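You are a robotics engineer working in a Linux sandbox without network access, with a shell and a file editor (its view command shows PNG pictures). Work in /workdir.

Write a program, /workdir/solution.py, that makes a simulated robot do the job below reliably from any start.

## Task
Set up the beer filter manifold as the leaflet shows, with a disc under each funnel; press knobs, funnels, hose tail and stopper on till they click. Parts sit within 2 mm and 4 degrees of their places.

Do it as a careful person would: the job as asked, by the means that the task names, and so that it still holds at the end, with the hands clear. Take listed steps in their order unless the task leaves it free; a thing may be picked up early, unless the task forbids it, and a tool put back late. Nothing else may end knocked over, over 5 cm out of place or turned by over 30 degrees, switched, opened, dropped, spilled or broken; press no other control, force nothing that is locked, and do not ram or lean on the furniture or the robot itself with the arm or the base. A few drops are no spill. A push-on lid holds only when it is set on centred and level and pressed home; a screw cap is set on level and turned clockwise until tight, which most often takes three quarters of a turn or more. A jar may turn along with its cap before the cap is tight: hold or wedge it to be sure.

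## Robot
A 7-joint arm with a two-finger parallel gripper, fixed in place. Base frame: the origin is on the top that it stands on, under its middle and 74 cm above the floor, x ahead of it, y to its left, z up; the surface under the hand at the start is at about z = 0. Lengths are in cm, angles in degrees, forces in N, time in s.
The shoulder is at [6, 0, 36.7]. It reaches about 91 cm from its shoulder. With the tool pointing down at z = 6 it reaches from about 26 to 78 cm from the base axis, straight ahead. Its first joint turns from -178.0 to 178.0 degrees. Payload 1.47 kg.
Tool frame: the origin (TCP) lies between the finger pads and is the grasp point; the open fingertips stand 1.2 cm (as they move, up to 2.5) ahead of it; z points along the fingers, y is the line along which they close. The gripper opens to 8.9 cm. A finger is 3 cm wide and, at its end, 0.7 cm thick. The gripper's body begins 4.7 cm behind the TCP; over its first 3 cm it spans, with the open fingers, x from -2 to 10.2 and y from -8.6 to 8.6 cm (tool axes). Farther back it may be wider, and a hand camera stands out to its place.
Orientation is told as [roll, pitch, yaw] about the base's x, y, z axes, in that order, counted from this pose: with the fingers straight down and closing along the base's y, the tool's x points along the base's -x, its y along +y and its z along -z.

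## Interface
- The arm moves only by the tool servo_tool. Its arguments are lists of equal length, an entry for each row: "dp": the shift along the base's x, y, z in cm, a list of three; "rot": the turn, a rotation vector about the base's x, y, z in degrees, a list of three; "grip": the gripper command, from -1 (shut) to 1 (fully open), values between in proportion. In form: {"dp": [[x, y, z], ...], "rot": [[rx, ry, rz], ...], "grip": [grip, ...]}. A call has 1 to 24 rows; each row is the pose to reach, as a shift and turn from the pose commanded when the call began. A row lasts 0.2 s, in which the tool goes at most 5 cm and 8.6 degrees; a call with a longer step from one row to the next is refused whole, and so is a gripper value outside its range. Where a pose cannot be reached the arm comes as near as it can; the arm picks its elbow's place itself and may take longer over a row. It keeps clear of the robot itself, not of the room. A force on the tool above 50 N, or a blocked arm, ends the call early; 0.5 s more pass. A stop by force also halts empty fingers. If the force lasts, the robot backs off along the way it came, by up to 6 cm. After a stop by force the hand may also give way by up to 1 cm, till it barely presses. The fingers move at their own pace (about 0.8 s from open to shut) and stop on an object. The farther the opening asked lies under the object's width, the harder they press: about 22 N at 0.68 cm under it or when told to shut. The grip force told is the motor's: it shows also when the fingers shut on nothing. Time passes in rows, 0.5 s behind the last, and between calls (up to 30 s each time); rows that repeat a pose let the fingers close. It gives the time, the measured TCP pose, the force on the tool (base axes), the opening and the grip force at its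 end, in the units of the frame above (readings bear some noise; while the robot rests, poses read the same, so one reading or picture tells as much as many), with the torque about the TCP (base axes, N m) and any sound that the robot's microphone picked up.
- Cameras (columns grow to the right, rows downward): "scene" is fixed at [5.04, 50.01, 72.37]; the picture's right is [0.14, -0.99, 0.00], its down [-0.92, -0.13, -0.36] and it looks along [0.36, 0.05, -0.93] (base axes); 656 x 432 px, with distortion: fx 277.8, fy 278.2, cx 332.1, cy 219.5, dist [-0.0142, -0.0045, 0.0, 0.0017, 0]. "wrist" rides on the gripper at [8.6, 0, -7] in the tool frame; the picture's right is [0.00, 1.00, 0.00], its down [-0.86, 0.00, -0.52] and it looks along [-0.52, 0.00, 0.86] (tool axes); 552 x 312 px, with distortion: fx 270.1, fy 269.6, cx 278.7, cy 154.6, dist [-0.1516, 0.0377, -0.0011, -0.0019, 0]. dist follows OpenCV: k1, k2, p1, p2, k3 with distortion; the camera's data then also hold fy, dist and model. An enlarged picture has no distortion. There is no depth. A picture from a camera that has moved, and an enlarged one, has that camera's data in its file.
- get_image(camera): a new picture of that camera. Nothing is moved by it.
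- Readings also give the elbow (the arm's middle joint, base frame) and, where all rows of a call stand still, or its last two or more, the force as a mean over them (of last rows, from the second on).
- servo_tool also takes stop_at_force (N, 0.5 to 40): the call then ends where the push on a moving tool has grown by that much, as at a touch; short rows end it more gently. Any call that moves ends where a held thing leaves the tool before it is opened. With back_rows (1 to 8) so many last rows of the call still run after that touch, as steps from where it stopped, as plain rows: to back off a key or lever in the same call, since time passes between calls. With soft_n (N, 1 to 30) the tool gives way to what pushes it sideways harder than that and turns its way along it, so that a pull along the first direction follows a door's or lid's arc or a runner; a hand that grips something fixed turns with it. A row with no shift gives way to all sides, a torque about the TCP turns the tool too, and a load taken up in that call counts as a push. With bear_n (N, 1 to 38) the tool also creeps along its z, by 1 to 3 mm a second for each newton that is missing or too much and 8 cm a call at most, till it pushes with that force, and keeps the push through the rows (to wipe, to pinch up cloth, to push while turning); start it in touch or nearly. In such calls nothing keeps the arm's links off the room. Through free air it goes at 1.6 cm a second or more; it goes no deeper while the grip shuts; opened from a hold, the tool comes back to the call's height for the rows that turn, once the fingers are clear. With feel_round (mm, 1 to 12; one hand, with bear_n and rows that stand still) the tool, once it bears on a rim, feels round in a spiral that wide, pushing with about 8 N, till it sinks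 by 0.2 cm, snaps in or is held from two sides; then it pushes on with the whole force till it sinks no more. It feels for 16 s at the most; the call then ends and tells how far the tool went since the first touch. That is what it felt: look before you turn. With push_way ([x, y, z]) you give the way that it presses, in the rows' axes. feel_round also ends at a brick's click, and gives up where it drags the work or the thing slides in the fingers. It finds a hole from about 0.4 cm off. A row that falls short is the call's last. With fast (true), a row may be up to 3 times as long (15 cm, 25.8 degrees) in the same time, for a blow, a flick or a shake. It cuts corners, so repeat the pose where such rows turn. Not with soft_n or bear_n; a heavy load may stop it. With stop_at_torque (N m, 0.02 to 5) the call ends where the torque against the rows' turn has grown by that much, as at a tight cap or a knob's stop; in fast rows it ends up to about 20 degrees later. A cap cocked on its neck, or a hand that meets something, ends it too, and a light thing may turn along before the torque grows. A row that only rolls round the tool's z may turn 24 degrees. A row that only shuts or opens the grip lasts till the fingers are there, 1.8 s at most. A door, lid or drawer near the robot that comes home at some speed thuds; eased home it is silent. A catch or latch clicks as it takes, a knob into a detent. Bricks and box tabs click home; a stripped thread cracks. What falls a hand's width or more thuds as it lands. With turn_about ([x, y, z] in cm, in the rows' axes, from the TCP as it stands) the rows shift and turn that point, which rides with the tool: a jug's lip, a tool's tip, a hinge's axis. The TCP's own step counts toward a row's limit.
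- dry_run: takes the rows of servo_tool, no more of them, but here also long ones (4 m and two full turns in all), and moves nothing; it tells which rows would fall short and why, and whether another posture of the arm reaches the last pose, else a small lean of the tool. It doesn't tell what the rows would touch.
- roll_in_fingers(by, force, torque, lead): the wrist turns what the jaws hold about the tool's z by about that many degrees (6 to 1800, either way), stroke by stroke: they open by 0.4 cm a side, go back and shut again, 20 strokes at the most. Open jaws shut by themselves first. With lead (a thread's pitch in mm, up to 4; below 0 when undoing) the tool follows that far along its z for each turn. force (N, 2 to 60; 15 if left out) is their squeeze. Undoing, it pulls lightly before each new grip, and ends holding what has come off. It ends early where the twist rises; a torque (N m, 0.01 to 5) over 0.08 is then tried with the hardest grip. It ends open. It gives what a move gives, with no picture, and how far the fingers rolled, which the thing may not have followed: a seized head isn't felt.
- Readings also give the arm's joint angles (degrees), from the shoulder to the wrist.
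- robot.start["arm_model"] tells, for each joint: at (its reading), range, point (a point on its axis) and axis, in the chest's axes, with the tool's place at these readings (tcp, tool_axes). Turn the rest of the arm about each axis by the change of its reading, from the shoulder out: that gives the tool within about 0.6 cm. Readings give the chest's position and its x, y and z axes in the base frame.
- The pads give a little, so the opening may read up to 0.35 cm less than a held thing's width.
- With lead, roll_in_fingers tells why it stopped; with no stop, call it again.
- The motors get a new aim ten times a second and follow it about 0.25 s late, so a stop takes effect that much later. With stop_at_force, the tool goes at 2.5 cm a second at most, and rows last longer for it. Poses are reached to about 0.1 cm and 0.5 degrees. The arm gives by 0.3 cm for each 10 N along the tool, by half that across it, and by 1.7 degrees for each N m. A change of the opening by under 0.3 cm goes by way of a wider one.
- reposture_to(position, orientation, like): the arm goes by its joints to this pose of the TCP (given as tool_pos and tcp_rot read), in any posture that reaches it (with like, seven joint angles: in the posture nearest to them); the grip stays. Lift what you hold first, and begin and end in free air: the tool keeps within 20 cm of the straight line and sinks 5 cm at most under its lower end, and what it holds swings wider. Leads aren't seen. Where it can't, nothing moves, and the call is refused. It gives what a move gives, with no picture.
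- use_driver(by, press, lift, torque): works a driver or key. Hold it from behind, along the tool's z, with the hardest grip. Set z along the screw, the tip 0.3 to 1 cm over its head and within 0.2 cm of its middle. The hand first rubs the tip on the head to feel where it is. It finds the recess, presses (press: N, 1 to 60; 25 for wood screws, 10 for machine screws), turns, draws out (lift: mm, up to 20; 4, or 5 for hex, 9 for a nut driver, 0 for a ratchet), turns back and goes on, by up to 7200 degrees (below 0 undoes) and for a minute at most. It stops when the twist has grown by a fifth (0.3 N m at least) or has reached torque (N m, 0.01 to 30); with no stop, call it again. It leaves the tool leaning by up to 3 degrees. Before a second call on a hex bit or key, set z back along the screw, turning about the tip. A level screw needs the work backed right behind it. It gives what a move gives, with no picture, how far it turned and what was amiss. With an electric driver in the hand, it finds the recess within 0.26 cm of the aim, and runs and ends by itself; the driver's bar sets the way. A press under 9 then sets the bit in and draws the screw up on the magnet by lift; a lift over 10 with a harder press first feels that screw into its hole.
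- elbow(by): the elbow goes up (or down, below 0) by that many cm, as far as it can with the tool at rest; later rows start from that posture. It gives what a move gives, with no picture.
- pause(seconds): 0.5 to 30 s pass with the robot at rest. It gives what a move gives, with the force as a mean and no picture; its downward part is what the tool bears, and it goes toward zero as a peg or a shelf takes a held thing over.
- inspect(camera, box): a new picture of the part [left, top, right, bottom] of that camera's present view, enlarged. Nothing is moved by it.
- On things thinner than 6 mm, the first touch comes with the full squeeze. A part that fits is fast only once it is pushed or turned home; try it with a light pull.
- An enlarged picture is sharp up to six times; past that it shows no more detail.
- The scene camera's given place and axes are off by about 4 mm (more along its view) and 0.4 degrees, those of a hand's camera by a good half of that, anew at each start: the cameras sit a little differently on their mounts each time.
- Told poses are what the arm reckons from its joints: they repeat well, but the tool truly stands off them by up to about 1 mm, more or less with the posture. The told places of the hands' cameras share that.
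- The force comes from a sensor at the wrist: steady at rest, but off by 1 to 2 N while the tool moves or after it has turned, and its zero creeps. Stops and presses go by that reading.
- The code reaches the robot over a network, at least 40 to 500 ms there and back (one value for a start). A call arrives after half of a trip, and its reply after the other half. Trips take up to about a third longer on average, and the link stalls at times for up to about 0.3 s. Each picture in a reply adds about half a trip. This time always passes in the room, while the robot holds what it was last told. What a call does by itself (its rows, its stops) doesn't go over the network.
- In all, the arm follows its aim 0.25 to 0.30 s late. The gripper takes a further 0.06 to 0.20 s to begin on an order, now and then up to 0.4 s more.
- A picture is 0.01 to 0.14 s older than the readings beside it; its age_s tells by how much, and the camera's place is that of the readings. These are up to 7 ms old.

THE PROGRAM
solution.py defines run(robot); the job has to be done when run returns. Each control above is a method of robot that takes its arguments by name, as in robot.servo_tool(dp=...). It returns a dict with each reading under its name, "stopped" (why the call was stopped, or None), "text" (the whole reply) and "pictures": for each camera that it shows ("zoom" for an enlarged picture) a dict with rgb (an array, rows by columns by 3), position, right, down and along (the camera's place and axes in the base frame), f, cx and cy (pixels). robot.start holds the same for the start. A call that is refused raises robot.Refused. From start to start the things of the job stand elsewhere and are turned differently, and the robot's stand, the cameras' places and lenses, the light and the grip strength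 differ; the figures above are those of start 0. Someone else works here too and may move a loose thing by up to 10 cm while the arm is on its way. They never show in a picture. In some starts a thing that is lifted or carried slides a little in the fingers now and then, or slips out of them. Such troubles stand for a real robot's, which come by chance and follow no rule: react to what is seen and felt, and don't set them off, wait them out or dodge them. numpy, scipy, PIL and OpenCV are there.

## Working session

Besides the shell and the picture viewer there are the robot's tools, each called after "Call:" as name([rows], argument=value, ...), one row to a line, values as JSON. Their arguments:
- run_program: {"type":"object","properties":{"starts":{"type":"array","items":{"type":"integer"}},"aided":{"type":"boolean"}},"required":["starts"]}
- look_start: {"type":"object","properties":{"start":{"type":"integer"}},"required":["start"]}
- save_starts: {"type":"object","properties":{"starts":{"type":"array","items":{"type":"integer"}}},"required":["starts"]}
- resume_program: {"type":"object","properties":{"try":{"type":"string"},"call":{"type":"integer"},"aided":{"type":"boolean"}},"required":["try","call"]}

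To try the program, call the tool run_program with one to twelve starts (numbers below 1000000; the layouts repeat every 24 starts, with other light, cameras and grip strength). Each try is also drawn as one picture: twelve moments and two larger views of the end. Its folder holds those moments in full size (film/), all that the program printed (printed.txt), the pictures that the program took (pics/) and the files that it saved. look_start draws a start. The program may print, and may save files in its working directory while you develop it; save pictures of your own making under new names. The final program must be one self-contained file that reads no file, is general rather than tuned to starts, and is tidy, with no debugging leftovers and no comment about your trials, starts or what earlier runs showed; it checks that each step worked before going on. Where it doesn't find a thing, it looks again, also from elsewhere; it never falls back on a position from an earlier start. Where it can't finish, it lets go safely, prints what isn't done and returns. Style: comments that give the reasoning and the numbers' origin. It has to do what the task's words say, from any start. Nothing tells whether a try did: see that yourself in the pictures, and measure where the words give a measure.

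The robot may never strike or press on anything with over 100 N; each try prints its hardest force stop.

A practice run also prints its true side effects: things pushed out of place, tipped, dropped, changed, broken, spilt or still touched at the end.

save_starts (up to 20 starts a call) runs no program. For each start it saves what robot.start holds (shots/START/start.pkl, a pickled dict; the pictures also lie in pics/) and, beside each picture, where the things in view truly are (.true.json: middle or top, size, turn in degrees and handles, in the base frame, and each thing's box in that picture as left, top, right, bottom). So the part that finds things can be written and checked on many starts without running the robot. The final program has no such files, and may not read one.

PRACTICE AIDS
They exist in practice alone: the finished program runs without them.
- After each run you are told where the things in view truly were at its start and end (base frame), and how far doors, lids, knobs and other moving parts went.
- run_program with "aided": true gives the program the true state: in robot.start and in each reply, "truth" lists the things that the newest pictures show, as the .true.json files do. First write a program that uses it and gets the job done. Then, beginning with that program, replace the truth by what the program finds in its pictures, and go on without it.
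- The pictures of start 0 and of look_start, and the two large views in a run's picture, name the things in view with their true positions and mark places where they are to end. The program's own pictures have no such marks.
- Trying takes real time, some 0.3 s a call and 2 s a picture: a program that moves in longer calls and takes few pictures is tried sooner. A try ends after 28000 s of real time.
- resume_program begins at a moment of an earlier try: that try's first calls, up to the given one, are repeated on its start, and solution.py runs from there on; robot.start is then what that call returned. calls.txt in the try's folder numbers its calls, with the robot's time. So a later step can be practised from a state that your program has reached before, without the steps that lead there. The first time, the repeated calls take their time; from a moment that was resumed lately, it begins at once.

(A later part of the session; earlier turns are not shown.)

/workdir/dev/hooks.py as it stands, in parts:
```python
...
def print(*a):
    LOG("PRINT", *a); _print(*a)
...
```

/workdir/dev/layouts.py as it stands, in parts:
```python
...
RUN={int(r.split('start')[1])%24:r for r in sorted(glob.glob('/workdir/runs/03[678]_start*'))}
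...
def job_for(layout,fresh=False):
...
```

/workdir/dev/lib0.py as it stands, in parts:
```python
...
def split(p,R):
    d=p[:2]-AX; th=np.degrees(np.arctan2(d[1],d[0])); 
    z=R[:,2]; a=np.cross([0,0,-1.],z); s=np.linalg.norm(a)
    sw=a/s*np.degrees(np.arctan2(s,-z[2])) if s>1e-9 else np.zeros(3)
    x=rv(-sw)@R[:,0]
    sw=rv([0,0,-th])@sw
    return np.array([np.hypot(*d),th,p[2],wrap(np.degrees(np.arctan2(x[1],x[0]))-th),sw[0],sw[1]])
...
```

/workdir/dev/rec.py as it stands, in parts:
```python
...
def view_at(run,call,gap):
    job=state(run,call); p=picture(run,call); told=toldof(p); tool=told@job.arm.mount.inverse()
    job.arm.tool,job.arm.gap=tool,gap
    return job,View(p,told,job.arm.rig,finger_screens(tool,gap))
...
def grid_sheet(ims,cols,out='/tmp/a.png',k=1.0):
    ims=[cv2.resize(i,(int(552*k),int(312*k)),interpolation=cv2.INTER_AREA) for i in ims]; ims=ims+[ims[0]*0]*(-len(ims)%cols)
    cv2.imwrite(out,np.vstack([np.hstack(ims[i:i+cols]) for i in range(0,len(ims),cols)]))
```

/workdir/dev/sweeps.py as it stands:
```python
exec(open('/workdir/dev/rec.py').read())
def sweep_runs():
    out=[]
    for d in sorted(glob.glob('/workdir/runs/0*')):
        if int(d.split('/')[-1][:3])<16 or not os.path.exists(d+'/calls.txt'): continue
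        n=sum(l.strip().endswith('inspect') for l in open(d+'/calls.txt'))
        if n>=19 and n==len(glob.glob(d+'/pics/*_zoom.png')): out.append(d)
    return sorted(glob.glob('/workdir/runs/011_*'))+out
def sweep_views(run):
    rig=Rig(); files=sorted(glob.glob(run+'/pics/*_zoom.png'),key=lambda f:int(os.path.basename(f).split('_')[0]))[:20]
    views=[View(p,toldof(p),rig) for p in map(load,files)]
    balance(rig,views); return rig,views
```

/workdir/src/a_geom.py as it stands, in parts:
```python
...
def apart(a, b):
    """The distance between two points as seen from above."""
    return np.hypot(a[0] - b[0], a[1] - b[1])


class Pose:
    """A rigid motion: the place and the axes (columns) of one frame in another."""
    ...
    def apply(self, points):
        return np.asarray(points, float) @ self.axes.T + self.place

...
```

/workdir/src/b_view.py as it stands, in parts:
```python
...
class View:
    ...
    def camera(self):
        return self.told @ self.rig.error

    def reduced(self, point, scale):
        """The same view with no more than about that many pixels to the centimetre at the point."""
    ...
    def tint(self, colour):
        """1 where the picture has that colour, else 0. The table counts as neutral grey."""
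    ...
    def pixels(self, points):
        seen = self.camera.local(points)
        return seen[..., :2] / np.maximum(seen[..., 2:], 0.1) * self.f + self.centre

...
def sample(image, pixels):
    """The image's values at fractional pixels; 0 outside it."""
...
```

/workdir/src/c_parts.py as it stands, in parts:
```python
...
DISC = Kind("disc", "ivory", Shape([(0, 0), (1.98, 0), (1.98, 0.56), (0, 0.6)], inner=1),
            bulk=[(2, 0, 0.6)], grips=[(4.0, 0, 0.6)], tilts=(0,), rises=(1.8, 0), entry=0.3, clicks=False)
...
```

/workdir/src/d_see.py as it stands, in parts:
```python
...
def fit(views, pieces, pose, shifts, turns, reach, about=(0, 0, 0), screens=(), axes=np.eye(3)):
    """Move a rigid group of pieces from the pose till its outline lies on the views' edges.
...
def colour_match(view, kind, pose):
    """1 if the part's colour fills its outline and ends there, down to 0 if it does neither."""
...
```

View /workdir/runs/052_start36/film.png

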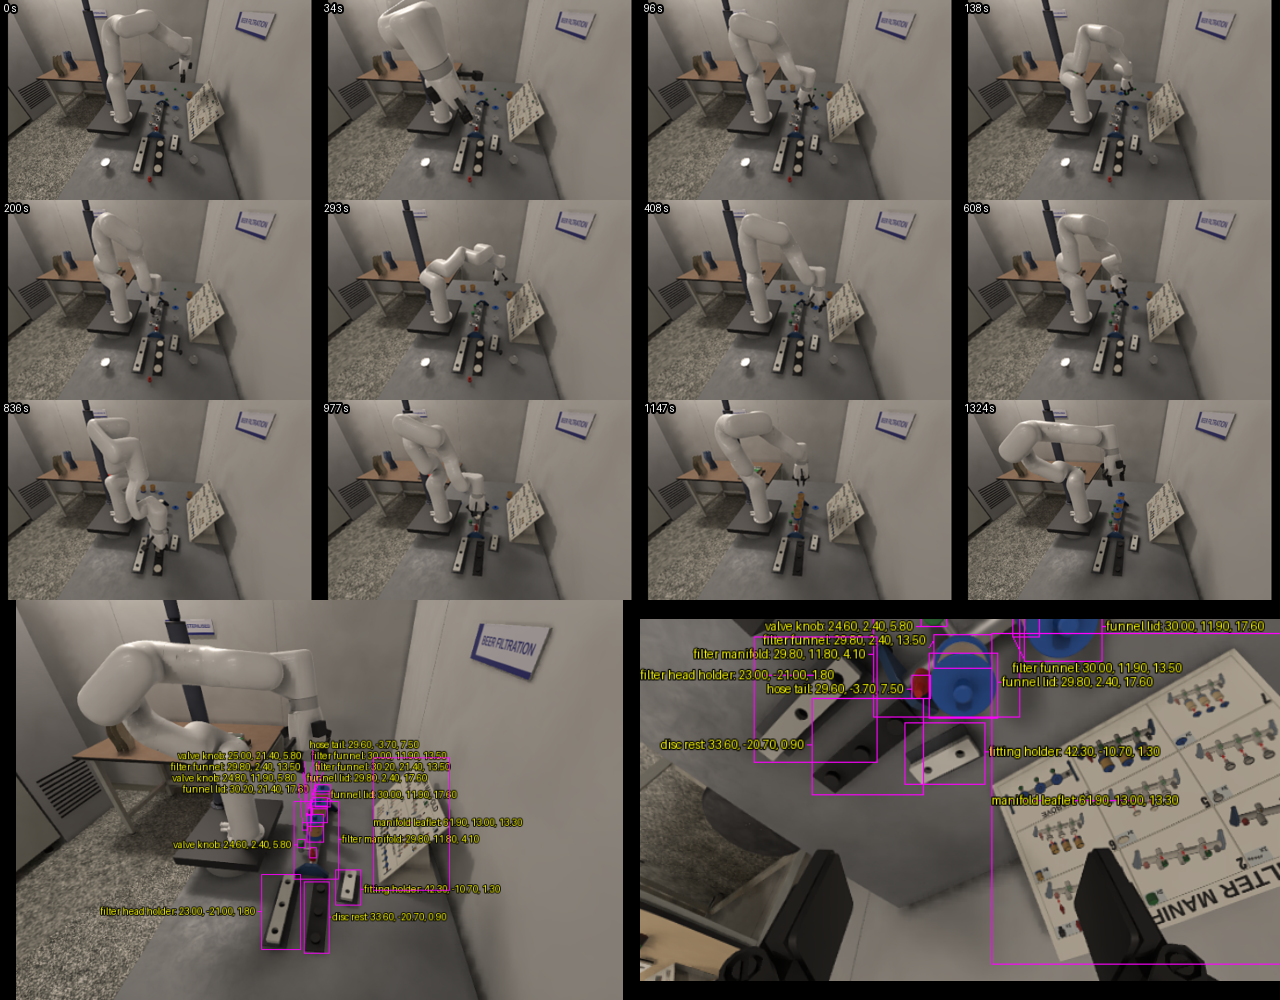

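Call:
run_program(starts=[45,47,64,66,70,65])

```text
start 45: the program ran to its end; ended at 1385 s after 788 calls; force stops 0; side effects: none; picture: runs/053_start45/film.png
truly, at the start (base frame, cm): filter manifold middle [28.1, 13.2, 4.1], turned -80.0 degrees; filter head middle [14.5, -32.8, 2.7], turned -167.0 degrees; sintered disc middle [33.3, -12.6, 2.1], turned -82.0 degrees; funnel lid middle [44.8, 24.3, 1.4], turned -17.0 degrees; filter head middle [43.7, -34.6, 2.7], turned -50.0 degrees; sintered disc middle [34.4, -20.5, 2.1], turned -82.0 degrees; funnel lid middle [24.6, 55.4, 1.4], turned 152.0 degrees; filter head middle [46.1, -4.2, 2.7], turned -179.0 degrees; sintered disc middle [35.6, -28.4, 2.1], turned -82.0 degrees; funnel lid middle [43.0, 60.3, 1.4], turned 162.0 degrees; filter funnel middle [48.0, 46.3, 3.4], turned 77.0 degrees; valve knob middle [46.8, 13.9, 1.0], turned -132.0 degrees; filter funnel middle [20.5, 41.8, 3.4], turned -63.0 degrees; valve knob middle [48.3, 31.1, 1.0], turned -164.0 degrees; filter funnel middle [8.6, 47.3, 3.4], turned -13.0 degrees; valve knob middle [28.8, 47.5, 1.0], turned 62.0 degrees
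truly, at the end (base frame, cm): filter manifold middle [28.1, 13.2, 4.1], turned -80.0 degrees; funnel lid middle [26.5, 22.5, 17.6], turned -7.0 degrees; funnel lid middle [28.3, 13.3, 17.6], turned 111.0 degrees; funnel lid middle [30.0, 3.8, 17.6], turned 112.0 degrees; filter funnel middle [28.3, 13.2, 13.5], turned 68.0 degrees; valve knob middle [21.4, 21.6, 5.8], turned 11.0 degrees; filter funnel middle [26.5, 22.6, 13.5], turned -80.0 degrees; valve knob middle [23.1, 12.3, 5.8], turned -42.0 degrees; filter funnel middle [30.0, 3.8, 13.5], turned -87.0 degrees; valve knob middle [24.9, 2.9, 5.8], turned 94.0 degrees; hose tail middle [31.1, -2.0, 7.5], turned 156.0 degrees; manifold leaflet middle [61.9, 13.0, 13.3], turned -90.0 degrees; filter head holder middle [23.0, -21.0, 1.8], turned -90.0 degrees; fitting holder middle [44.0, -17.0, 1.3], turned -90.0 degrees
Looking again, as it slipped out of the fingers.
Looking again, as it slipped out of the fingers.
Looking again, as it slipped out of the fingers.

start 47: the program ran to its end; ended at 1229 s after 719 calls; force stops 0; side effects: none; picture: runs/053_start47/film.png
truly, at the start (base frame, cm): filter manifold middle [26.8, 13.2, 4.1], turned -74.0 degrees; filter head middle [49.1, -33.1, 2.7], turned -47.0 degrees; sintered disc middle [32.2, -12.6, 2.1], turned -90.0 degrees; funnel lid middle [-0.9, 56.6, 1.4], turned 55.0 degrees; filter head middle [25.7, -13.4, 1.7], turned -85.0 degrees; sintered disc middle [32.1, -20.6, 2.1], turned -90.0 degrees; funnel lid middle [27.6, 39.0, 1.4], turned -86.0 degrees; filter head middle [8.6, -28.5, 2.7], turned 132.0 degrees; sintered disc middle [32.1, -28.6, 2.1], turned -90.0 degrees; funnel lid middle [45.5, 31.7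, 1.4], turned 8.0 degrees; filter funnel middle [44.2, 15.5, 3.4], turned 161.0 degrees; valve knob middle [45.6, 50.4, 1.0], turned 141.0 degrees; filter funnel middle [2.8, 41.7, 3.4], turned -153.0 degrees; valve knob middle [56.1, 50.7, 1.0], turned -100.0 degrees; filter funnel middle [23.9, 51.4, 3.4], turned 33.0 degrees; valve knob middle [38.4, 49.0, 1.0], turned 58.0 degrees
truly, at the end (base frame, cm): filter manifold middle [26.7, 13.2, 4.1], turned -74.0 degrees; funnel lid middle [29.5, 4.1, 17.6], turned -34.0 degrees; funnel lid middle [24.3, 22.4, 17.6], turned -73.0 degrees; funnel lid middle [27.0, 13.3, 17.6], turned 4.0 degrees; filter funnel middle [24.3, 22.4, 13.5], turned -168.0 degrees; valve knob middle [21.9, 11.8, 5.8], turned 166.0 degrees; filter funnel middle [26.9, 13.2, 13.5], turned 136.0 degrees; filter funnel middle [29.5, 4.1, 13.5], turned -23.0 degrees; valve knob middle [19.3, 20.9, 5.8], turned 71.0 degrees; hose tail middle [31.2, -1.7, 7.5], turned -62.0 degrees; end stopper middle [22.6, 28.1, 6.6], turned -58.0 degrees; manifold leaflet middle [62.0, 13.1, 13.3], turned -91.0 degrees; filter head holder middle [20.7, -20.0, 1.8], turned -82.0 degrees; fitting holder middle [44.0, -17.0, 1.3], turned -90.0 degrees; disc rest middle [32.1, -20.6, 0.9], turned -90.0 degrees

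start 64: the program ran to its end; ended at 1272 s after 858 calls; force stops 0; side effects: none; picture: runs/053_start64/film.png
truly, at the start (base frame, cm): filter manifold middle [31.1, 1.8, 4.1], turned -91.0 degrees; filter head middle [45.4, -10.3, 2.7], turned -2.0 degrees; sintered disc middle [32.5, -23.4, 2.1], turned -79.0 degrees; funnel lid middle [43.2, 7.3, 1.4], turned 99.0 degrees; filter head middle [15.8, -46.8, 2.7], turned -73.0 degrees; sintered disc middle [34.1, -31.3, 2.1], turned -79.0 degrees; funnel lid middle [44.5, 22.9, 1.4], turned 117.0 degrees; filter head middle [51.0, -39.8, 2.7], turned -85.0 degrees; sintered disc middle [35.6, -39.1, 2.1], turned -79.0 degrees; funnel lid middle [25.1, 52.8, 1.4], turned 89.0 degrees; filter funnel middle [45.9, 32.3, 3.4], turned 29.0 degrees; valve knob middle [21.3, 19.8, 1.0], turned -52.0 degrees; filter funnel middle [7.2, 31.6, 3.4], turned 176.0 degrees; valve knob middle [32.0, 34.5, 1.0], turned 78.0 degrees; filter funnel middle [27.5, 43.1, 3.4], turned 138.0 degrees; valve knob middle [36.9, 43.6, 1.0], turned -142.0 degrees
truly, at the end (base frame, cm): filter manifold middle [31.1, 1.8, 4.1], turned -91.0 degrees; funnel lid middle [31.4, 11.3, 17.6], turned 60.0 degrees; funnel lid middle [31.4, 1.9, 17.6], turned 17.0 degrees; funnel lid middle [31.1, -7.7, 17.6], turned -9.0 degrees; filter funnel middle [31.4, 11.3, 13.5], turned 25.0 degrees; valve knob middle [26.3, 11.4, 5.8], turned -28.0 degrees; filter funnel middle [31.3, 1.9, 13.5], turned 38.0 degrees; valve knob middle [26.1, 1.9, 5.8], turned 122.0 degrees; filter funnel middle [31.1, -7.7, 13.5], turned 60.0 degrees; valve knob middle [25.9, -7.6, 5.8], turned -168.0 degrees; hose tail middle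 [31.0, -13.7, 7.5], turned -19.0 degrees; end stopper middle [31.6, 17.3, 6.6], turned 1.0 degrees; filter head holder middle [23.0, -31.0, 1.8], turned -90.0 degrees; disc rest middle [34.1, -31.3, 0.9], turned -79.0 degrees; manifold leaflet middle [61.3, 6.3, 13.3], turned -90.0 degrees; fitting holder middle [48.6, -26.6, 1.3], turned -70.0 degrees
Looking again, as the stopper lies otherwise than it seemed.
Looking again, as the disc is not where it was.
Looking again, as the lid is not where it was.
Looking again, as it slipped out of the fingers.

start 66: the program ran to its end; ended at 1417 s after 836 calls; force stops 0; side effects: none; picture: runs/053_start66/film.png
truly, at the start (base frame, cm): filter manifold middle [25.0, 10.1, 4.1], turned -91.0 degrees; filter head middle [36.5, -6.9, 2.7], turned -161.0 degrees; sintered disc middle [27.4, -15.8, 2.1], turned -96.0 degrees; funnel lid middle [39.3, 30.5, 1.4], turned -113.0 degrees; filter head middle [8.0, -37.7, 2.7], turned 104.0 degrees; sintered disc middle [26.6, -23.7, 2.1], turned -96.0 degrees; funnel lid middle [35.5, 44.2, 1.4], turned 70.0 degrees; filter head middle [44.3, -35.8, 2.7], turned 101.0 degrees; sintered disc middle [25.8, -31.7, 2.1], turned -96.0 degrees; funnel lid middle [-2.6, 30.9, 1.4], turned -96.0 degrees; filter funnel middle [11.4, 27.6, 3.4], turned 63.0 degrees; valve knob middle [35.9, 14.8, 1.0], turned 89.0 degrees; filter funnel middle [0.5, 43.9, 3.4], turned 134.0 degrees; valve knob middle [18.9, 55.6, 1.0], turned -94.0 degrees; filter funnel middle [33.2, 61.9, 3.4], turned 136.0 degrees; valve knob middle [42.9, 42.5, 1.0], turned 111.0 degrees
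truly, at the end (base frame, cm): filter manifold middle [25.1, 11.3, 4.1], turned -89.0 degrees; funnel lid middle [25.2, 20.9, 17.6], turned -110.0 degrees; funnel lid middle [25.3, 11.4, 17.6], turned 34.0 degrees; funnel lid middle [25.4, 1.8, 17.6], turned -49.0 degrees; filter funnel middle [25.2, 20.9, 13.5], turned 157.0 degrees; valve knob middle [20.0, 20.8, 5.8], turned 133.0 degrees; filter funnel middle [25.3, 11.4, 13.5], turned 23.0 degrees; valve knob middle [20.2, 1.8, 5.8], turned -52.0 degrees; filter funnel middle [25.4, 1.8, 13.5], turned 33.0 degrees; valve knob middle [20.1, 11.3, 5.8], turned 123.0 degrees; hose tail middle [25.5, -4.2, 7.5], turned -46.0 degrees; end stopper middle [25.1, 26.8, 6.6], turned -112.0 degrees; manifold leaflet middle [55.4, 9.9, 13.3], turned -91.0 degrees; disc rest middle [26.6, -23.7, 0.9], turned -96.0 degrees
Looking again, as the valve knob is not home.
Looking again, as the manifold had to be drawn away from the stopper.
Looking again, as the fingers did not close on the lid.

start 70: the program ran to its end; ended at 1090 s after 725 calls; force stops 0; side effects: none; picture: runs/053_start70/film.png
truly, at the start (base frame, cm): filter manifold middle [22.4, 21.3, 4.1], turned -103.0 degrees; filter head middle [7.4, -26.2, 2.7], turned 7.0 degrees; sintered disc middle [30.7, -6.7, 2.1], turned -93.0 degrees; funnel lid middle [22.3, 46.9, 1.4], turned 158.0 degrees; filter head middle [10.1, -35.3, 2.7], turned 137.0 degrees; sintered disc middle [30.2, -14.7, 2.1], turned -93.0 degrees; funnel lid middle [35.7, 46.8, 1.4], turned 98.0 degrees; filter head middle [20.5, -22.1, 3.7], turned -92.0 degrees; sintered disc middle [29.8, -22.7, 2.1], turned -93.0 degrees; funnel lid middle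 [34.0, 72.5, 1.4], turned 35.0 degrees; filter funnel middle [29.3, 57.1, 3.4], turned 6.0 degrees; valve knob middle [41.8, 31.2, 1.0], turned 92.0 degrees; filter funnel middle [11.8, 51.2, 3.4], turned 54.0 degrees; valve knob middle [41.2, 17.4, 1.0], turned 10.0 degrees; filter funnel middle [11.7, 65.5, 3.4], turned -103.0 degrees; valve knob middle [51.8, 52.6, 1.0], turned -31.0 degrees
truly, at the end (base frame, cm): filter manifold middle [22.3, 21.3, 4.1], turned -103.0 degrees; funnel lid middle [24.7, 30.5, 17.6], turned 145.0 degrees; funnel lid middle [22.5, 21.2, 17.6], turned 94.0 degrees; funnel lid middle [20.3, 12.0, 17.6], turned -144.0 degrees; filter funnel middle [22.5, 21.2, 13.5], turned 26.0 degrees; valve knob middle [17.4, 22.5, 5.8], turned -89.0 degrees; filter funnel middle [24.7, 30.5, 13.5], turned 29.0 degrees; valve knob middle [19.6, 31.7, 5.8], turned 113.0 degrees; filter funnel middle [20.3, 12.0, 13.5], turned -132.0 degrees; valve knob middle [15.2, 13.2, 5.8], turned 87.0 degrees; hose tail middle [18.9, 6.2, 7.5], turned 131.0 degrees; end stopper middle [26.1, 36.3, 6.6], turned 33.0 degrees
Looking again, as the stopper lies otherwise than it seemed.

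start 65: the program ran to its end; ended at 1130 s after 709 calls; force stops 0; side effects: none; picture: runs/053_start65/film.png
truly, at the start (base frame, cm): filter manifold middle [31.8, 8.1, 4.1], turned -93.0 degrees; filter head middle [50.9, -36.5, 2.7], turned -125.0 degrees; sintered disc middle [32.8, -18.9, 2.1], turned -95.0 degrees; funnel lid middle [34.0, 32.8, 1.4], turned -1.0 degrees; filter head middle [35.7, -44.5, 2.7], turned 127.0 degrees; sintered disc middle [32.0, -26.9, 2.1], turned -95.0 degrees; funnel lid middle [14.2, 29.2, 1.4], turned -108.0 degrees; filter head middle [5.7, -40.5, 2.7], turned -170.0 degrees; sintered disc middle [31.3, -34.8, 2.1], turned -95.0 degrees; funnel lid middle [1.3, 40.3, 1.4], turned -136.0 degrees; filter funnel middle [16.4, 57.6, 3.4], turned 74.0 degrees; valve knob middle [42.0, 28.2, 1.0], turned 81.0 degrees; filter funnel middle [41.0, 43.1, 3.4], turned 10.0 degrees; valve knob middle [29.3, 53.4, 1.0], turned -66.0 degrees; filter funnel middle [56.2, 41.9, 3.4], turned 142.0 degrees; valve knob middle [24.2, 35.6, 1.0], turned -90.0 degrees
truly, at the end (base frame, cm): filter manifold middle [31.7, 8.1, 4.1], turned -93.0 degrees; funnel lid middle [32.4, 17.5, 17.6], turned -170.0 degrees; funnel lid middle [31.9, 8.0, 17.6], turned 99.0 degrees; funnel lid middle [31.3, -1.4, 17.6], turned 145.0 degrees; filter funnel middle [31.3, -1.4, 13.5], turned -16.0 degrees; valve knob middle [27.2, 17.9, 5.8], turned 46.0 degrees; filter funnel middle [32.4, 17.5, 13.5], turned -1.0 degrees; valve knob middle [26.1, -1.1, 5.8], turned -113.0 degrees; filter funnel middle [31.9, 8.0, 13.5], turned -3.0 degrees; valve knob middle [26.7, 8.4, 5.8], turned -79.0 degrees; hose tail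 middle [30.9, -7.4, 7.5], turned -127.0 degrees; end stopper middle [32.8, 23.5, 6.6], turned 132.0 degrees; manifold leaflet middle [60.2, 11.3, 13.3], turned -91.0 degrees; filter head holder middle [23.0, -26.0, 1.8], turned -90.0 degrees
```

```bash
cd /workdir && python dev/brief.py runs/053_start* | grep -v "PLAN lid.*t0 -> right socket a0" | cut -c1-210
```

```text
===== runs/053_start45
   #74 found 17; weak:  
#103 PLAN valve knob [48.32, 31.06, 0.0] t0 -> middle valve a-6 w2.4 tip [-0.06, 0.4] gaps 1.01 0.84
   #134 FEEL [0.05, 0.0, 0.9] 
#138 PLAN valve knob [28.8, 47.45, 0.0] t0 -> right valve a-6 w2.4 tip [0.54, 0.39] gaps 3.05 0.77
   #154 STOPPED stopped in row 9: the held thing left the tool; the commanded pose is now the measured one [29.75, 47.26, 6.36] [-0.2, 0.3, 0.5] 0.0 
   #154 PRINT Looking again, as it slipped out of the fingers. 
   #165 look_round [29.75, 47.26, 6.36] gone [] new [('valve knob', [28.6, 47.5, 1.0], 0, np.float64(0.91))] 
#165 PLAN valve knob [28.6, 47.52, 0.0] t0 -> right valve a-6 w2.4 tip [0.54, 0.39] gaps 2.87 0.75
   #185 STOPPED stopped in row 11: the held thing left the tool; the commanded pose is now the measured one [29.44, 47.39, 7.33] [-0.4, 0.8, -0.1] 0.0 
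   #185 PRINT Looking again, as it slipped out of the fingers. 
   #196 look_round [29.44, 47.39, 7.33] gone [] new [('valve knob', [28.3, 47.0, 1.0], 0, np.float64(0.92))] 
#314 PLAN filter head [14.4, -32.81, 0.0] t0 -> middle socket a0 w4.8 tip [0.0, 3.48] gaps 4.24 2.47
   #331 STOPPED stopped in row 12: the held thing left the tool; the commanded pose is now the measured one [14.51, -32.78, 11.07] [0.2, 0.4, 0.4] 0.0 
   #331 PRINT Looking again, as it slipped out of the fingers. 
   #343 look_round [14.51, -32.78, 11.07] gone [] new [('filter head', [14.7, -32.7, 2.6], 0, np.float64(0.85))] 
#406 PLAN disc [33.28, -12.65, 1.8] t0 -> left socket a0 w4.0 tip [0.0, -0.9] gaps 0.3 4.12
   #431 load 0.79 d [-0.0, 0.03, 0.48] turn [-0.04, 1.7, 0.0] 
   #434 insert True [-0.01, -0.02, -0.83] F [-0.07, 0.36, -0.7] [] 
#524 PLAN disc [35.51, -28.48, 1.8] t0 -> right socket a0 w4.0 tip [0.0, -0.9] gaps 0.3 3.99
   #576 check disc True 0.96 dz -0.1 off 0.09 tilt 1.06 views 1 
#640 PLAN funnel [8.72, 47.23, 0.0] t0 -> right socket a0 w5.6 tip [0.0, 4.3] gaps 11.83 5.57
   #644 below disc True 0.97 dz -0.13 off 0.08 tilt 1.81 views 1 
   #757 load 0.86 d [-0.08, 0.01, 0.48] turn [-0.15, -0.13, 0.0] 
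   #787 END (1447s)
===== runs/053_start47
   #73 found 17; weak: head[23.8, -15.0, 0.7]:0.55t67 
#134 PLAN valve knob [56.0, 50.68, 0.0] t0 -> right valve a-6 w2.4 tip [1.05, 0.39] gaps 4.63 0.84
   #160 FEEL [0.06, -0.07, 0.86] 
#197 PLAN stopper [49.78, -21.77, 0.0] t0 -> black port a0 w2.1 tip [0.0, 1.55] gaps 1.43 0.42
   #232 FEEL [-0.05, 0.04, 1.06] 
#299 PLAN filter head [23.8, -14.95, 0.71] t67 -> right socket a-40 w4.8 tip [-0.28, 3.36] gaps 0.38 2.15
#505 PLAN funnel [44.15, 15.54, 0.0] t0 -> left socket a0 w5.6 tip [0.0, 4.3] gaps 5.41 5.2
   #509 below disc False 0.84 dz 0.11 off 0.05 tilt 4.02 views 1 
   #719 END (1500s)
===== runs/053_start64
   #73 found 17; weak: head[50.9, -39.5, 0.0]:0.61 
#167 PLAN hose tail [52.19, -21.6, 0.0] t0 -> red port a0 w2.1 tip [0.0, 1.55] gaps 0.97 0.4
   #195 FEEL [-0.07, 0.06, 1.15] 
   #199 check hose tail True 0.55 dz 0.26 off 0.06 tilt 1.0 views 1 
#199 PLAN stopper [40.57, -29.6, -0.87] t0 -> black port a0 w2.1 tip [0.0, 1.55] gaps 2.79 0.37
   #209 look 0.72 d [-0.03, -0.2, 0.87] tilt 179.47 low 0.0 along% -0.87 
   #209 PRINT Looking again, as the stopper lies otherwise than it seemed. 
#209 PLAN stopper [40.53, -29.79, 3.21] t179 -> [0.48, -38.18, 1.03] a155 w2.1 tip [-0.59, 2.41] gaps 2.15 46.6
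#231 PLAN stopper [0.47, -38.29, 1.03] t90 -> black port a-40 w2.1 tip [0.33, 1.71] gaps 4.29 0.35
   #257 carry False len 98.2 of 61.16 s 0.0 calls 0 dj 137.14 
#305 PLAN filter head [50.9, -39.48, 0.0] t0 -> middle socket a0 w4.8 tip [0.0, 3.48] gaps 4.27 2.71
   #314 look 0.5 d [-0.15, -0.14, -0.43] tilt 0.0 low -0.43 along% 0.0 
   #317 look 0.74 d [0.18, -0.18, 0.43] tilt 0.0 low 0.0 along% 0.16 
#368 PLAN disc [32.55, -23.28, 1.8] t0 -> left socket a0 w4.0 tip [0.0, -0.9] gaps 0.3 4.55
   #382 look none 
   #383 PRINT Looking again, as the disc is not where it was. 
   #392 look_round [32.54, -23.42, 2.1] gone [] new [('disc', [32.5, -23.4, 2.1], 0, np.float64(0.74))] 
#638 PLAN funnel [27.29, 43.06, 0.0] t0 -> right socket a0 w5.6 tip [0.0, 4.3] gaps 5.06 3.98
   #643 below disc True 0.98 dz -0.09 off 0.06 tilt 0.65 views 1 
#669 PLAN lid [43.09, 7.43, 0.0] t0 -> left socket a0 w1.6 tip [0.0, 1.15] gaps 3.55 5.04
   #681 look none 
   #682 PRINT Looking again, as the lid is not where it was. 
   #692 look_round [43.2, 7.32, 1.4] gone [] new [('lid', [36.0, 1.0, 1.4], 0, np.float64(0.82))] 
#692 PLAN lid [36.05, 1.04, 0.0] t0 -> left socket a-25 w1.6 tip [-0.06, 1.71] gaps 0.93 4.17
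   #773 ['heard: thud'] 
   #773 STOPPED stopped in row 10: the held thing left the tool; the commanded pose is now the measured one [44.99, 6.59, 12.04] [0.1, 0.2, -0.1] 0.0 
   #773 PRINT Looking again, as it slipped out of the fingers. 
   #782 check lid False 0.02 dz 0.37 off 0.2 tilt 5.46 views 2 
   #798 look_round [31.08, -7.66, 16.22] gone [] new [] 
   #808 look_round [44.99, 6.59, 12.04] gone [] new [('lid', [45.0, 14.4, 1.4], 0, np.float64(0.9))] 
   #858 END (1482s)
===== runs/053_start65
   #72 found 17; weak:  
#587 PLAN lid [33.92, 32.76, 0.0] t0 -> left socket a0 w1.6 tip [0.0, 1.15] gaps 3.86 5.03
   #591 realigned 0.8 d [0.04, -0.17] -0.77 
#617 PLAN lid [14.11, 29.15, 0.0] t0 -> middle socket a0 w1.6 tip [0.0, 1.15] gaps 2.97 4.51
   #621 realigned 0.81 d [0.15, 0.05] 0.77 
   #709 END (1325s)
===== runs/053_start66
   #73 found 17; weak:  
#105 PLAN valve knob [42.53, 42.55, 0.0] t0 -> middle valve a-13 w2.4 tip [-0.09, 0.56] gaps 2.82 0.83
   #114 look 0.87 d [0.32, -0.17, 0.0] tilt 0.0 low 0.0 along% 0.42 
   #137 PRINT Looking again, as the valve knob is not home. 
   #144 check valve knob True 0.75 dz 0.33 off 0.19 tilt 0.45 views 2 
   #150 PRESSED ['snap'] 
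#159 PLAN valve knob [18.66, 55.51, 0.0] t0 -> right valve a-25 w2.4 tip [-0.71, 0.84] gaps 4.62 0.85
#187 PLAN hose tail [37.65, -28.11, 0.0] t0 -> red port a-13 w2.1 tip [-1.2, 1.81] gaps 0.2 0.97
   #217 check hose tail True 0.49 dz 0.11 off 0.07 tilt 0.42 views 1 
   #233 realigned 0.71 d [0.02, -1.3] 0.21 
   #233 SHOVE True [0.03, 12.0, -0.0] moved [-0.36, 9.65, 0.0] 0.21 
   #233 PRINT Looking again, as the manifold had to be drawn away from the stopper. 
#233 PLAN stopper [15.63, -2.52, 0.0] t0 -> black port a-25 w2.1 tip [0.31, 1.5] gaps 0.49 0.93
   #255 carry False len 62.85 of 37.36 s 0.0 calls 0 dj 99.38 
   #296 realigned 0.72 d [0.01, 0.62] 0.76 
   #296 SHOVE True [0.51, -9.78, -0.0] moved [0.62, -8.53, 0.0] 0.76 
#638 PLAN funnel [32.89, 61.74, 0.0] t0 -> right socket a-6 w5.6 tip [-0.16, 4.31] gaps 11.35 2.19
   #648 look 0.94 d [0.31, 0.04, 0.0] tilt 0.0 low -0.0 along% 0.07 
#703 PLAN lid [-2.8, 30.82, 0.0] t0 -> middle socket a-6 w1.6 tip [-0.06, 1.25] gaps 3.25 4.09
   #725 PRINT Looking again, as the fingers did not close on the lid. 
   #736 look_round [-2.6, 30.87, 1.4] gone [] new [('lid', [-7.3, 38.1, 1.4], 0, np.float64(0.93))] 
#736 PLAN lid [35.18, 44.23, 0.0] t0 -> middle socket a0 w1.6 tip [0.0, 1.15] gaps 8.97 3.97
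   #746 look 0.95 d [0.31, -0.17, 0.0] tilt 0.0 low 0.0 along% 0.31 
#766 PLAN lid [-7.3, 38.14, 0.0] t0 -> right socket a-13 w1.6 tip [-0.1, 1.41] gaps 4.96 4.05
   #787 carry False len 96.76 of 48.58 s 0.0 calls 0 dj 120.81 
   #836 END (1574s)
===== runs/053_start70
   #72 found 17; weak:  
#135 PLAN valve knob [51.88, 52.49, 0.0] t0 -> right valve a-25 w2.4 tip [0.61, 0.83] gaps 5.16 0.11
#168 PLAN hose tail [36.09, 7.49, 0.0] t0 -> red port a-25 w2.1 tip [-0.17, 1.74] gaps 4.42 0.94
#199 PLAN stopper [31.96, -31.15, 1.0] t0 -> black port a0 w2.1 tip [0.0, 1.55] gaps 4.15 0.4
   #211 look 0.85 d [0.06, 0.03, -1.0] tilt 0.0 low 0.0 along% -0.82 
   #211 PRINT Looking again, as the stopper lies otherwise than it seemed. 
#670 PLAN lid [34.13, 72.51, 0.0] t0 -> right socket a13 w1.6 tip [-0.52, 1.42] gaps 25.96 4.16
   #725 END (1269s)
```

```bash
cd /workdir && grep -n -A8 "#368" runs/053_start64/log.txt | cut -c1-200; grep -A8 "#392\] PLAN" runs/053_start64/log.txt | cut -c1-200; python - <<'EOF'
import cv2,glob,numpy as np
fs=[f for f in sorted(glob.glob('/workdir/runs/053_start64/m*lookdisc.jpg'))][:4]; print(fs)
ims=[cv2.imread(f) for f in fs]
cv2.imwrite('/tmp/a.png',np.vstack([np.hstack(ims[:2]),np.hstack(ims[2:])]))
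EOF
cat > dev/t77.py <<'EOF'
exec(open('/workdir/dev/layouts.py').read())
ims=[]
for L in range(24):
    rig,V=sweep_views(RUN[L]); b=job_for(L).bench; face=b.fixtures[0].pose
    u,v=np.meshgrid(np.linspace(21,-21,400),np.linspace(17.75,-17.75,338)); P=face.apply(np.dstack([v,u,0*u+1]).reshape(-1,3))
    best=np.zeros((len(P),3),np.float32); w=np.zeros(len(P))
    for view in V:
        px=view.pixels(P).astype(np.float32).reshape(338,400,2); ok=(sample(view.valid,px)>200).ravel()*view.f/np.linalg.norm(P-view.camera.place,axis=1)
        c=sample(view.rgb,px).reshape(-1,3); m=ok>w; best[m]=c[m]; w[m]=ok[m]
    im=best.reshape(338,400,3); im=np.clip(im/np.percentile(im[im>0],95)*235,0,255).astype(np.uint8)[...,::-1]; ims.append(cv2.resize(im,(320,270),interpolation=cv2.INTER_AREA))
cv2.imwrite('/tmp/b.png',np.vstack([np.hstack(ims[i:i+6]) for i in range(0,24,6)]))
EOF
OMP_NUM_THREADS=1 python dev/t77.py
```

```text
99:[ 768  553s #368]   check filter head True 0.75 dz -0.03 off 0.07 tilt 0.18 views 1
100:[ 768  553s #368] PLAN disc [32.55, -23.28, 1.8] t0 -> left socket a0 w4.0 tip [0.0, -0.9] gaps 0.3 4.55
101-[ 774  557s #373]   seat True 0.69 d [-0.04, 0.01]
102-[ 774  557s #373]   free disc False 0.0 dz 0.12 off 0.12 tilt 0.39 views 1
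103-[ 775  557s #373]   below filter head True 0.7 dz -0.02 off 0.0 tilt 0.1 views 1
104-[ 784  567s #379]   look 0.94 d [-0.02, -0.14, 0.0] tilt 0.0 low 1.8 along% 0.35
105-[ 787  571s #382]   look none
106-[ 789  573s #383] PRINT Looking again, as the disc is not where it was.
107-[ 800  584s #392] look_round [32.54, -23.42, 2.1] gone [] new [('disc', [32.5, -23.4, 2.1], 0, np.float64(0.74))]
108-[ 808  584s #392] PLAN disc [32.51, -23.4, 1.8] t0 -> left socket a0 w4.0 tip [0.0, -0.9] gaps 0.3 4.47
[ 808  584s #392] PLAN disc [32.51, -23.4, 1.8] t0 -> left socket a0 w4.0 tip [0.0, -0.9] gaps 0.3 4.47
[ 819  597s #397]   seat True 0.83 d [-0.03, 0.02]
[ 819  597s #397]   free disc False 0.0 dz 0.06 off 0.13 tilt 0.68 views 1
[ 820  597s #397]   below filter head True 0.83 dz -0.01 off 0.0 tilt 0.11 views 1
[ 826  604s #403]   look 0.98 d [0.0, -0.0, 0.0] tilt 0.0 low 1.8 along% 0.31
[ 830  609s #406]   look 0.97 d [-0.01, 0.03, 0.0] tilt 0.0 low 1.8 along% 0.5
[ 839  619s #413]   took err [-0.01, 0.01, 0.04] gap 3.89 F [0.1, -0.1, -0.1]
[ 850  628s #416]   carry True len 49.88 of 34.62 s 9.3 calls 3 dj 24.4
[ 851  628s #417]   unmoved True 0.71 if moved [0.45, 0.08, 0.03]
['/workdir/runs/053_start64/m379_lookdisc.jpg', '/workdir/runs/053_start64/m382_lookdisc.jpg', '/workdir/runs/053_start64/m403_lookdisc.jpg', '/workdir/runs/053_start64/m406_lookdisc.jpg']
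```

View /tmp/a.png

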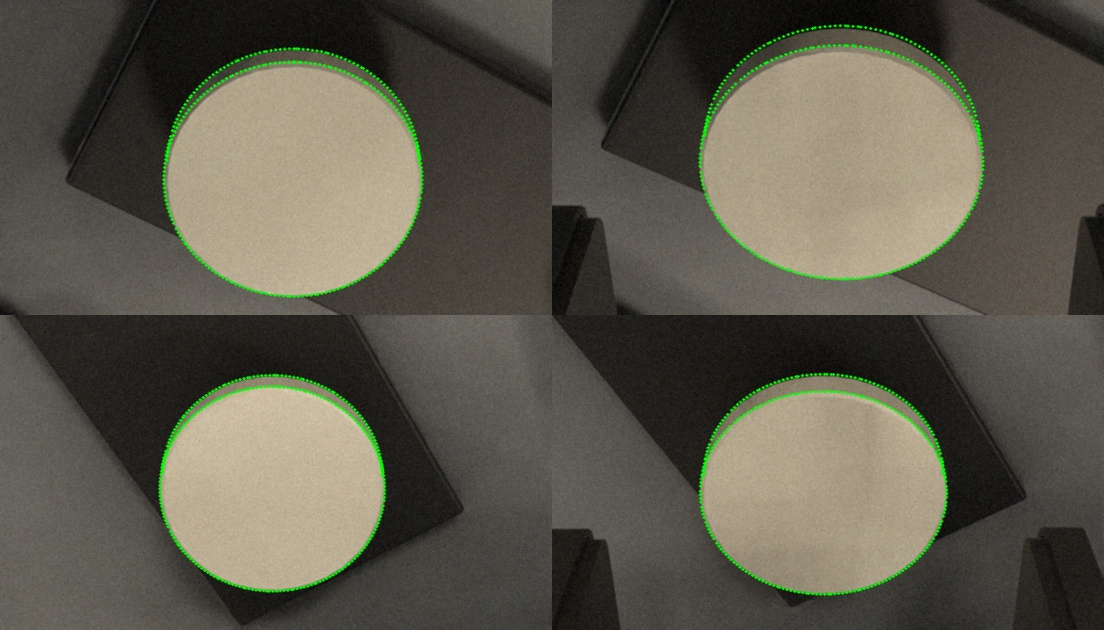

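View /tmp/b.png

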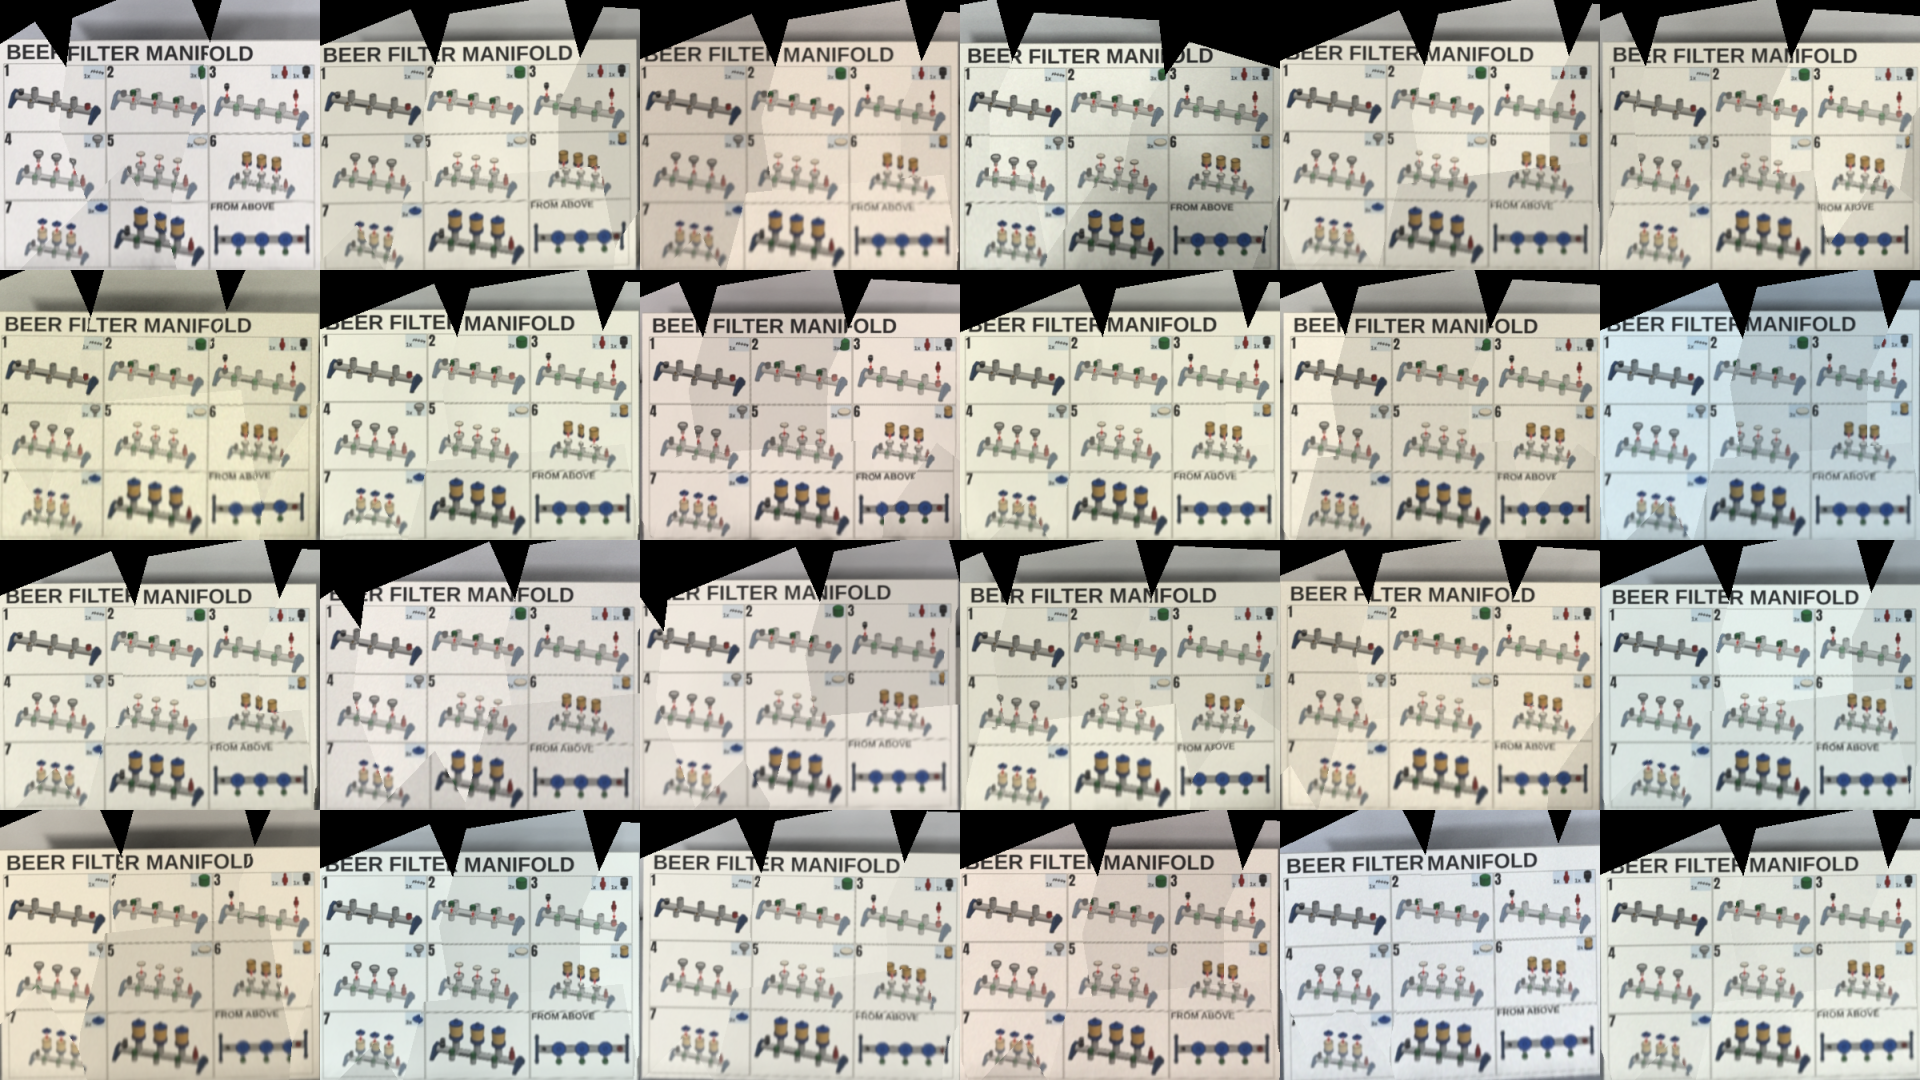

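```bash
cd /workdir && sed -n 1,95p src/b_view.py; cat > dev/t78.py <<'EOF'
exec(open('/workdir/dev/rec.py').read())
run='runs/053_start64'
cs=[int(l.split()[0]) for l in open(run+'/calls.txt') if l.strip().endswith('inspect')]
ims=[]
for n in (379,382,403,406):
    c=max(c for c in cs if c<=n); job,v=view_at(run,c,5.3); t=min((t for t in job.bench.loose if t.kind is DISC),key=lambda t:apart(t.middle,(32.5,-23.4)))
    pose,s=fit([v],[(DISC.shape,Pose())],t.pose,[0.7]*3,[1]*3,0.4,DISC.shape.middle)
    print(n,c,s,colour_match(v,DISC,pose),v.rig.cast)
    r=v.reduced(pose.place,10); ims+=[np.dstack([np.clip(r.tint(k)*255,0,255).astype(np.uint8)]*3) for k in ('ivory','shaded ivory')]
grid_sheet(ims,4,k=0.7)
EOF
OMP_NUM_THREADS=1 python dev/t78.py
```

```text
# Hue, its spread, and the least and most saturation, read from pictures balanced on the table.
COLOURS = {"green": (128, 30, 0.25, 1), "red": (2, 14, 0.4, 1), "blue": (217, 20, 0.35, 1), "amber": (33, 12, 0.22, 0.7),
           "ivory": (40, 30, 0.07, 0.22), "shaded ivory": (40, 30, 0.07, 0.22),
           "pale": (50, 50, 0.035, 0.11), "steel": (0, 180, 0, 0.1), "black": (0, 180, 0, 0.3)}


class Rig:
    """What is learnt about the hand's camera: how it truly sits against its told place, and its colour cast."""

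    def __init__(self):
        self.error, self.cast = Pose(), np.ones(3, np.float32)


class View:
    """An enlarged (and so undistorted) picture, with its camera's told pose and its edge field."""

    def __init__(self, picture, told, rig, screens=()):
        self.picture, self.told, self.rig, self.screens, self.tints = picture, told, rig, list(screens), {}
        self.f, self.centre, rgb = picture["f"], np.array([picture["cx"], picture["cy"]]), np.ascontiguousarray(picture["rgb"])
        # A picture is pure black where it reaches beyond what the camera sees.
        self.valid = cv2.dilate(255 * (rgb.max(2) > 0).astype(np.uint8), np.ones((3, 3), np.uint8))
        self.valid = cv2.erode(self.valid, np.ones((11, 11), np.uint8), borderValue=0)
        self.rgb = cv2.GaussianBlur(rgb.astype(np.float32), (0, 0), 0.9)
        self.slopes = [cv2.Sobel(self.rgb, cv2.CV_32F, *order, scale=1 / 8) for order in ((1, 0), (0, 1))]
        # Most of a picture is bare table, so the lower slopes measure the grain.
        self.grain = max(np.percentile(np.append(np.linalg.norm(self.slopes[0], axis=2)[self.valid > 0], 0), 35), 0.25)
        self.field = edge_field(*self.slopes, self.grain) * (self.valid > 0)[..., None]

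    @property
    def camera(self):
        return self.told @ self.rig.error

    def reduced(self, point, scale):
        """The same view with no more than about that many pixels to the centimetre at the point."""
        factor = max(scale / self.scale(point), 0.08)
        if factor > 0.7:
            return self
        cx, cy = (self.centre + 0.5) * factor - 0.5
        rgb = cv2.resize(self.picture["rgb"], None, fx=factor, fy=factor, interpolation=cv2.INTER_AREA)
        return View(dict(self.picture, rgb=rgb, f=self.f * factor, cx=cx, cy=cy), self.told, self.rig, self.screens)

    def tint(self, colour):
        """1 where the picture has that colour, else 0. The table counts as neutral grey."""
        if colour not in self.tints:
            rgb = cv2.GaussianBlur(self.rgb, (0, 0), 0.8) / self.rig.cast
            hue, saturation, value = cv2.split(cv2.cvtColor(rgb, cv2.COLOR_RGB2HSV))
            middle, spread, least, most = COLOURS[colour]
            fits = (np.abs(wrap(hue - middle)) <= spread) & (saturation >= least) & (saturation <= most)
            if colour in ("black", "ivory", "pale"):
                small = cv2.resize(np.clip(value, 0, 255).astype(np.uint8), None, fx=1 / 8, fy=1 / 8, interpolation=cv2.INTER_AREA)
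                around = cv2.resize(cv2.medianBlur(small, 19), value.shape[::-1])
                fits &= value < 0.75 * around if colour == "black" else value > 1.15 * around
            self.tints[colour] = (fits & (self.valid > 0)).astype(np.float32)
        return self.tints[colour]

    def pixels(self, points):
        seen = self.camera.local(points)
        return seen[..., :2] / np.maximum(seen[..., 2:], 0.1) * self.f + self.centre

    def rays(self, pixels):
        flat = (np.asarray(pixels, float) - self.centre) / self.f
        return np.concatenate([flat, np.ones_like(flat[..., :1])], -1) @ self.camera.axes.T

    def at_height(self, pixels, z):
        rays = self.rays(pixels)
        return self.camera.place + rays * (z - self.camera.place[2]) / np.minimum(rays[..., 2:], -1e-3)

    def scale(self, point):
        """Pixels to the centimetre at that point."""
        return self.f / max(self.camera.local(point)[2], 1.0)

    def shows(self, points):
        return sample(self.valid, self.pixels(points)) > 200

    def sees(self, points, screens=()):
        seen = self.shows(points)
        seen[seen] = ~is_screened(points[seen], self.camera.place, [*self.screens, *screens])
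        return seen

    def margin(self, point):
        """How far (pixels) the point lies inside the picture's border."""
        pixel = self.pixels(point)
        return min(*pixel, *(self.valid.shape[::-1] - pixel))


def is_screened(points, eye, screens):
    """Which of the points does one of the screens ((shape, pose) pairs) hide from the eye?"""
    hidden = np.zeros(len(points), bool)
    for shape, pose in screens:
        if not hidden.all():
            hidden[~hidden] = shape.hides(pose.local(points[~hidden]), pose.local(eye))
    return hidden


def sample(image, pixels):
379 379 0.9360844910817633 1.0 [1.0468278 1.0125097 0.9404611]
382 382 0.9106041128890793 0.13871635610766042 [1.0468278 1.0125097 0.9404611]
403 403 0.0 0.0 [1.0468278 1.0125097 0.9404611]
406 406 0.0 0.0 [1.0468278 1.0125097 0.9404611]
```

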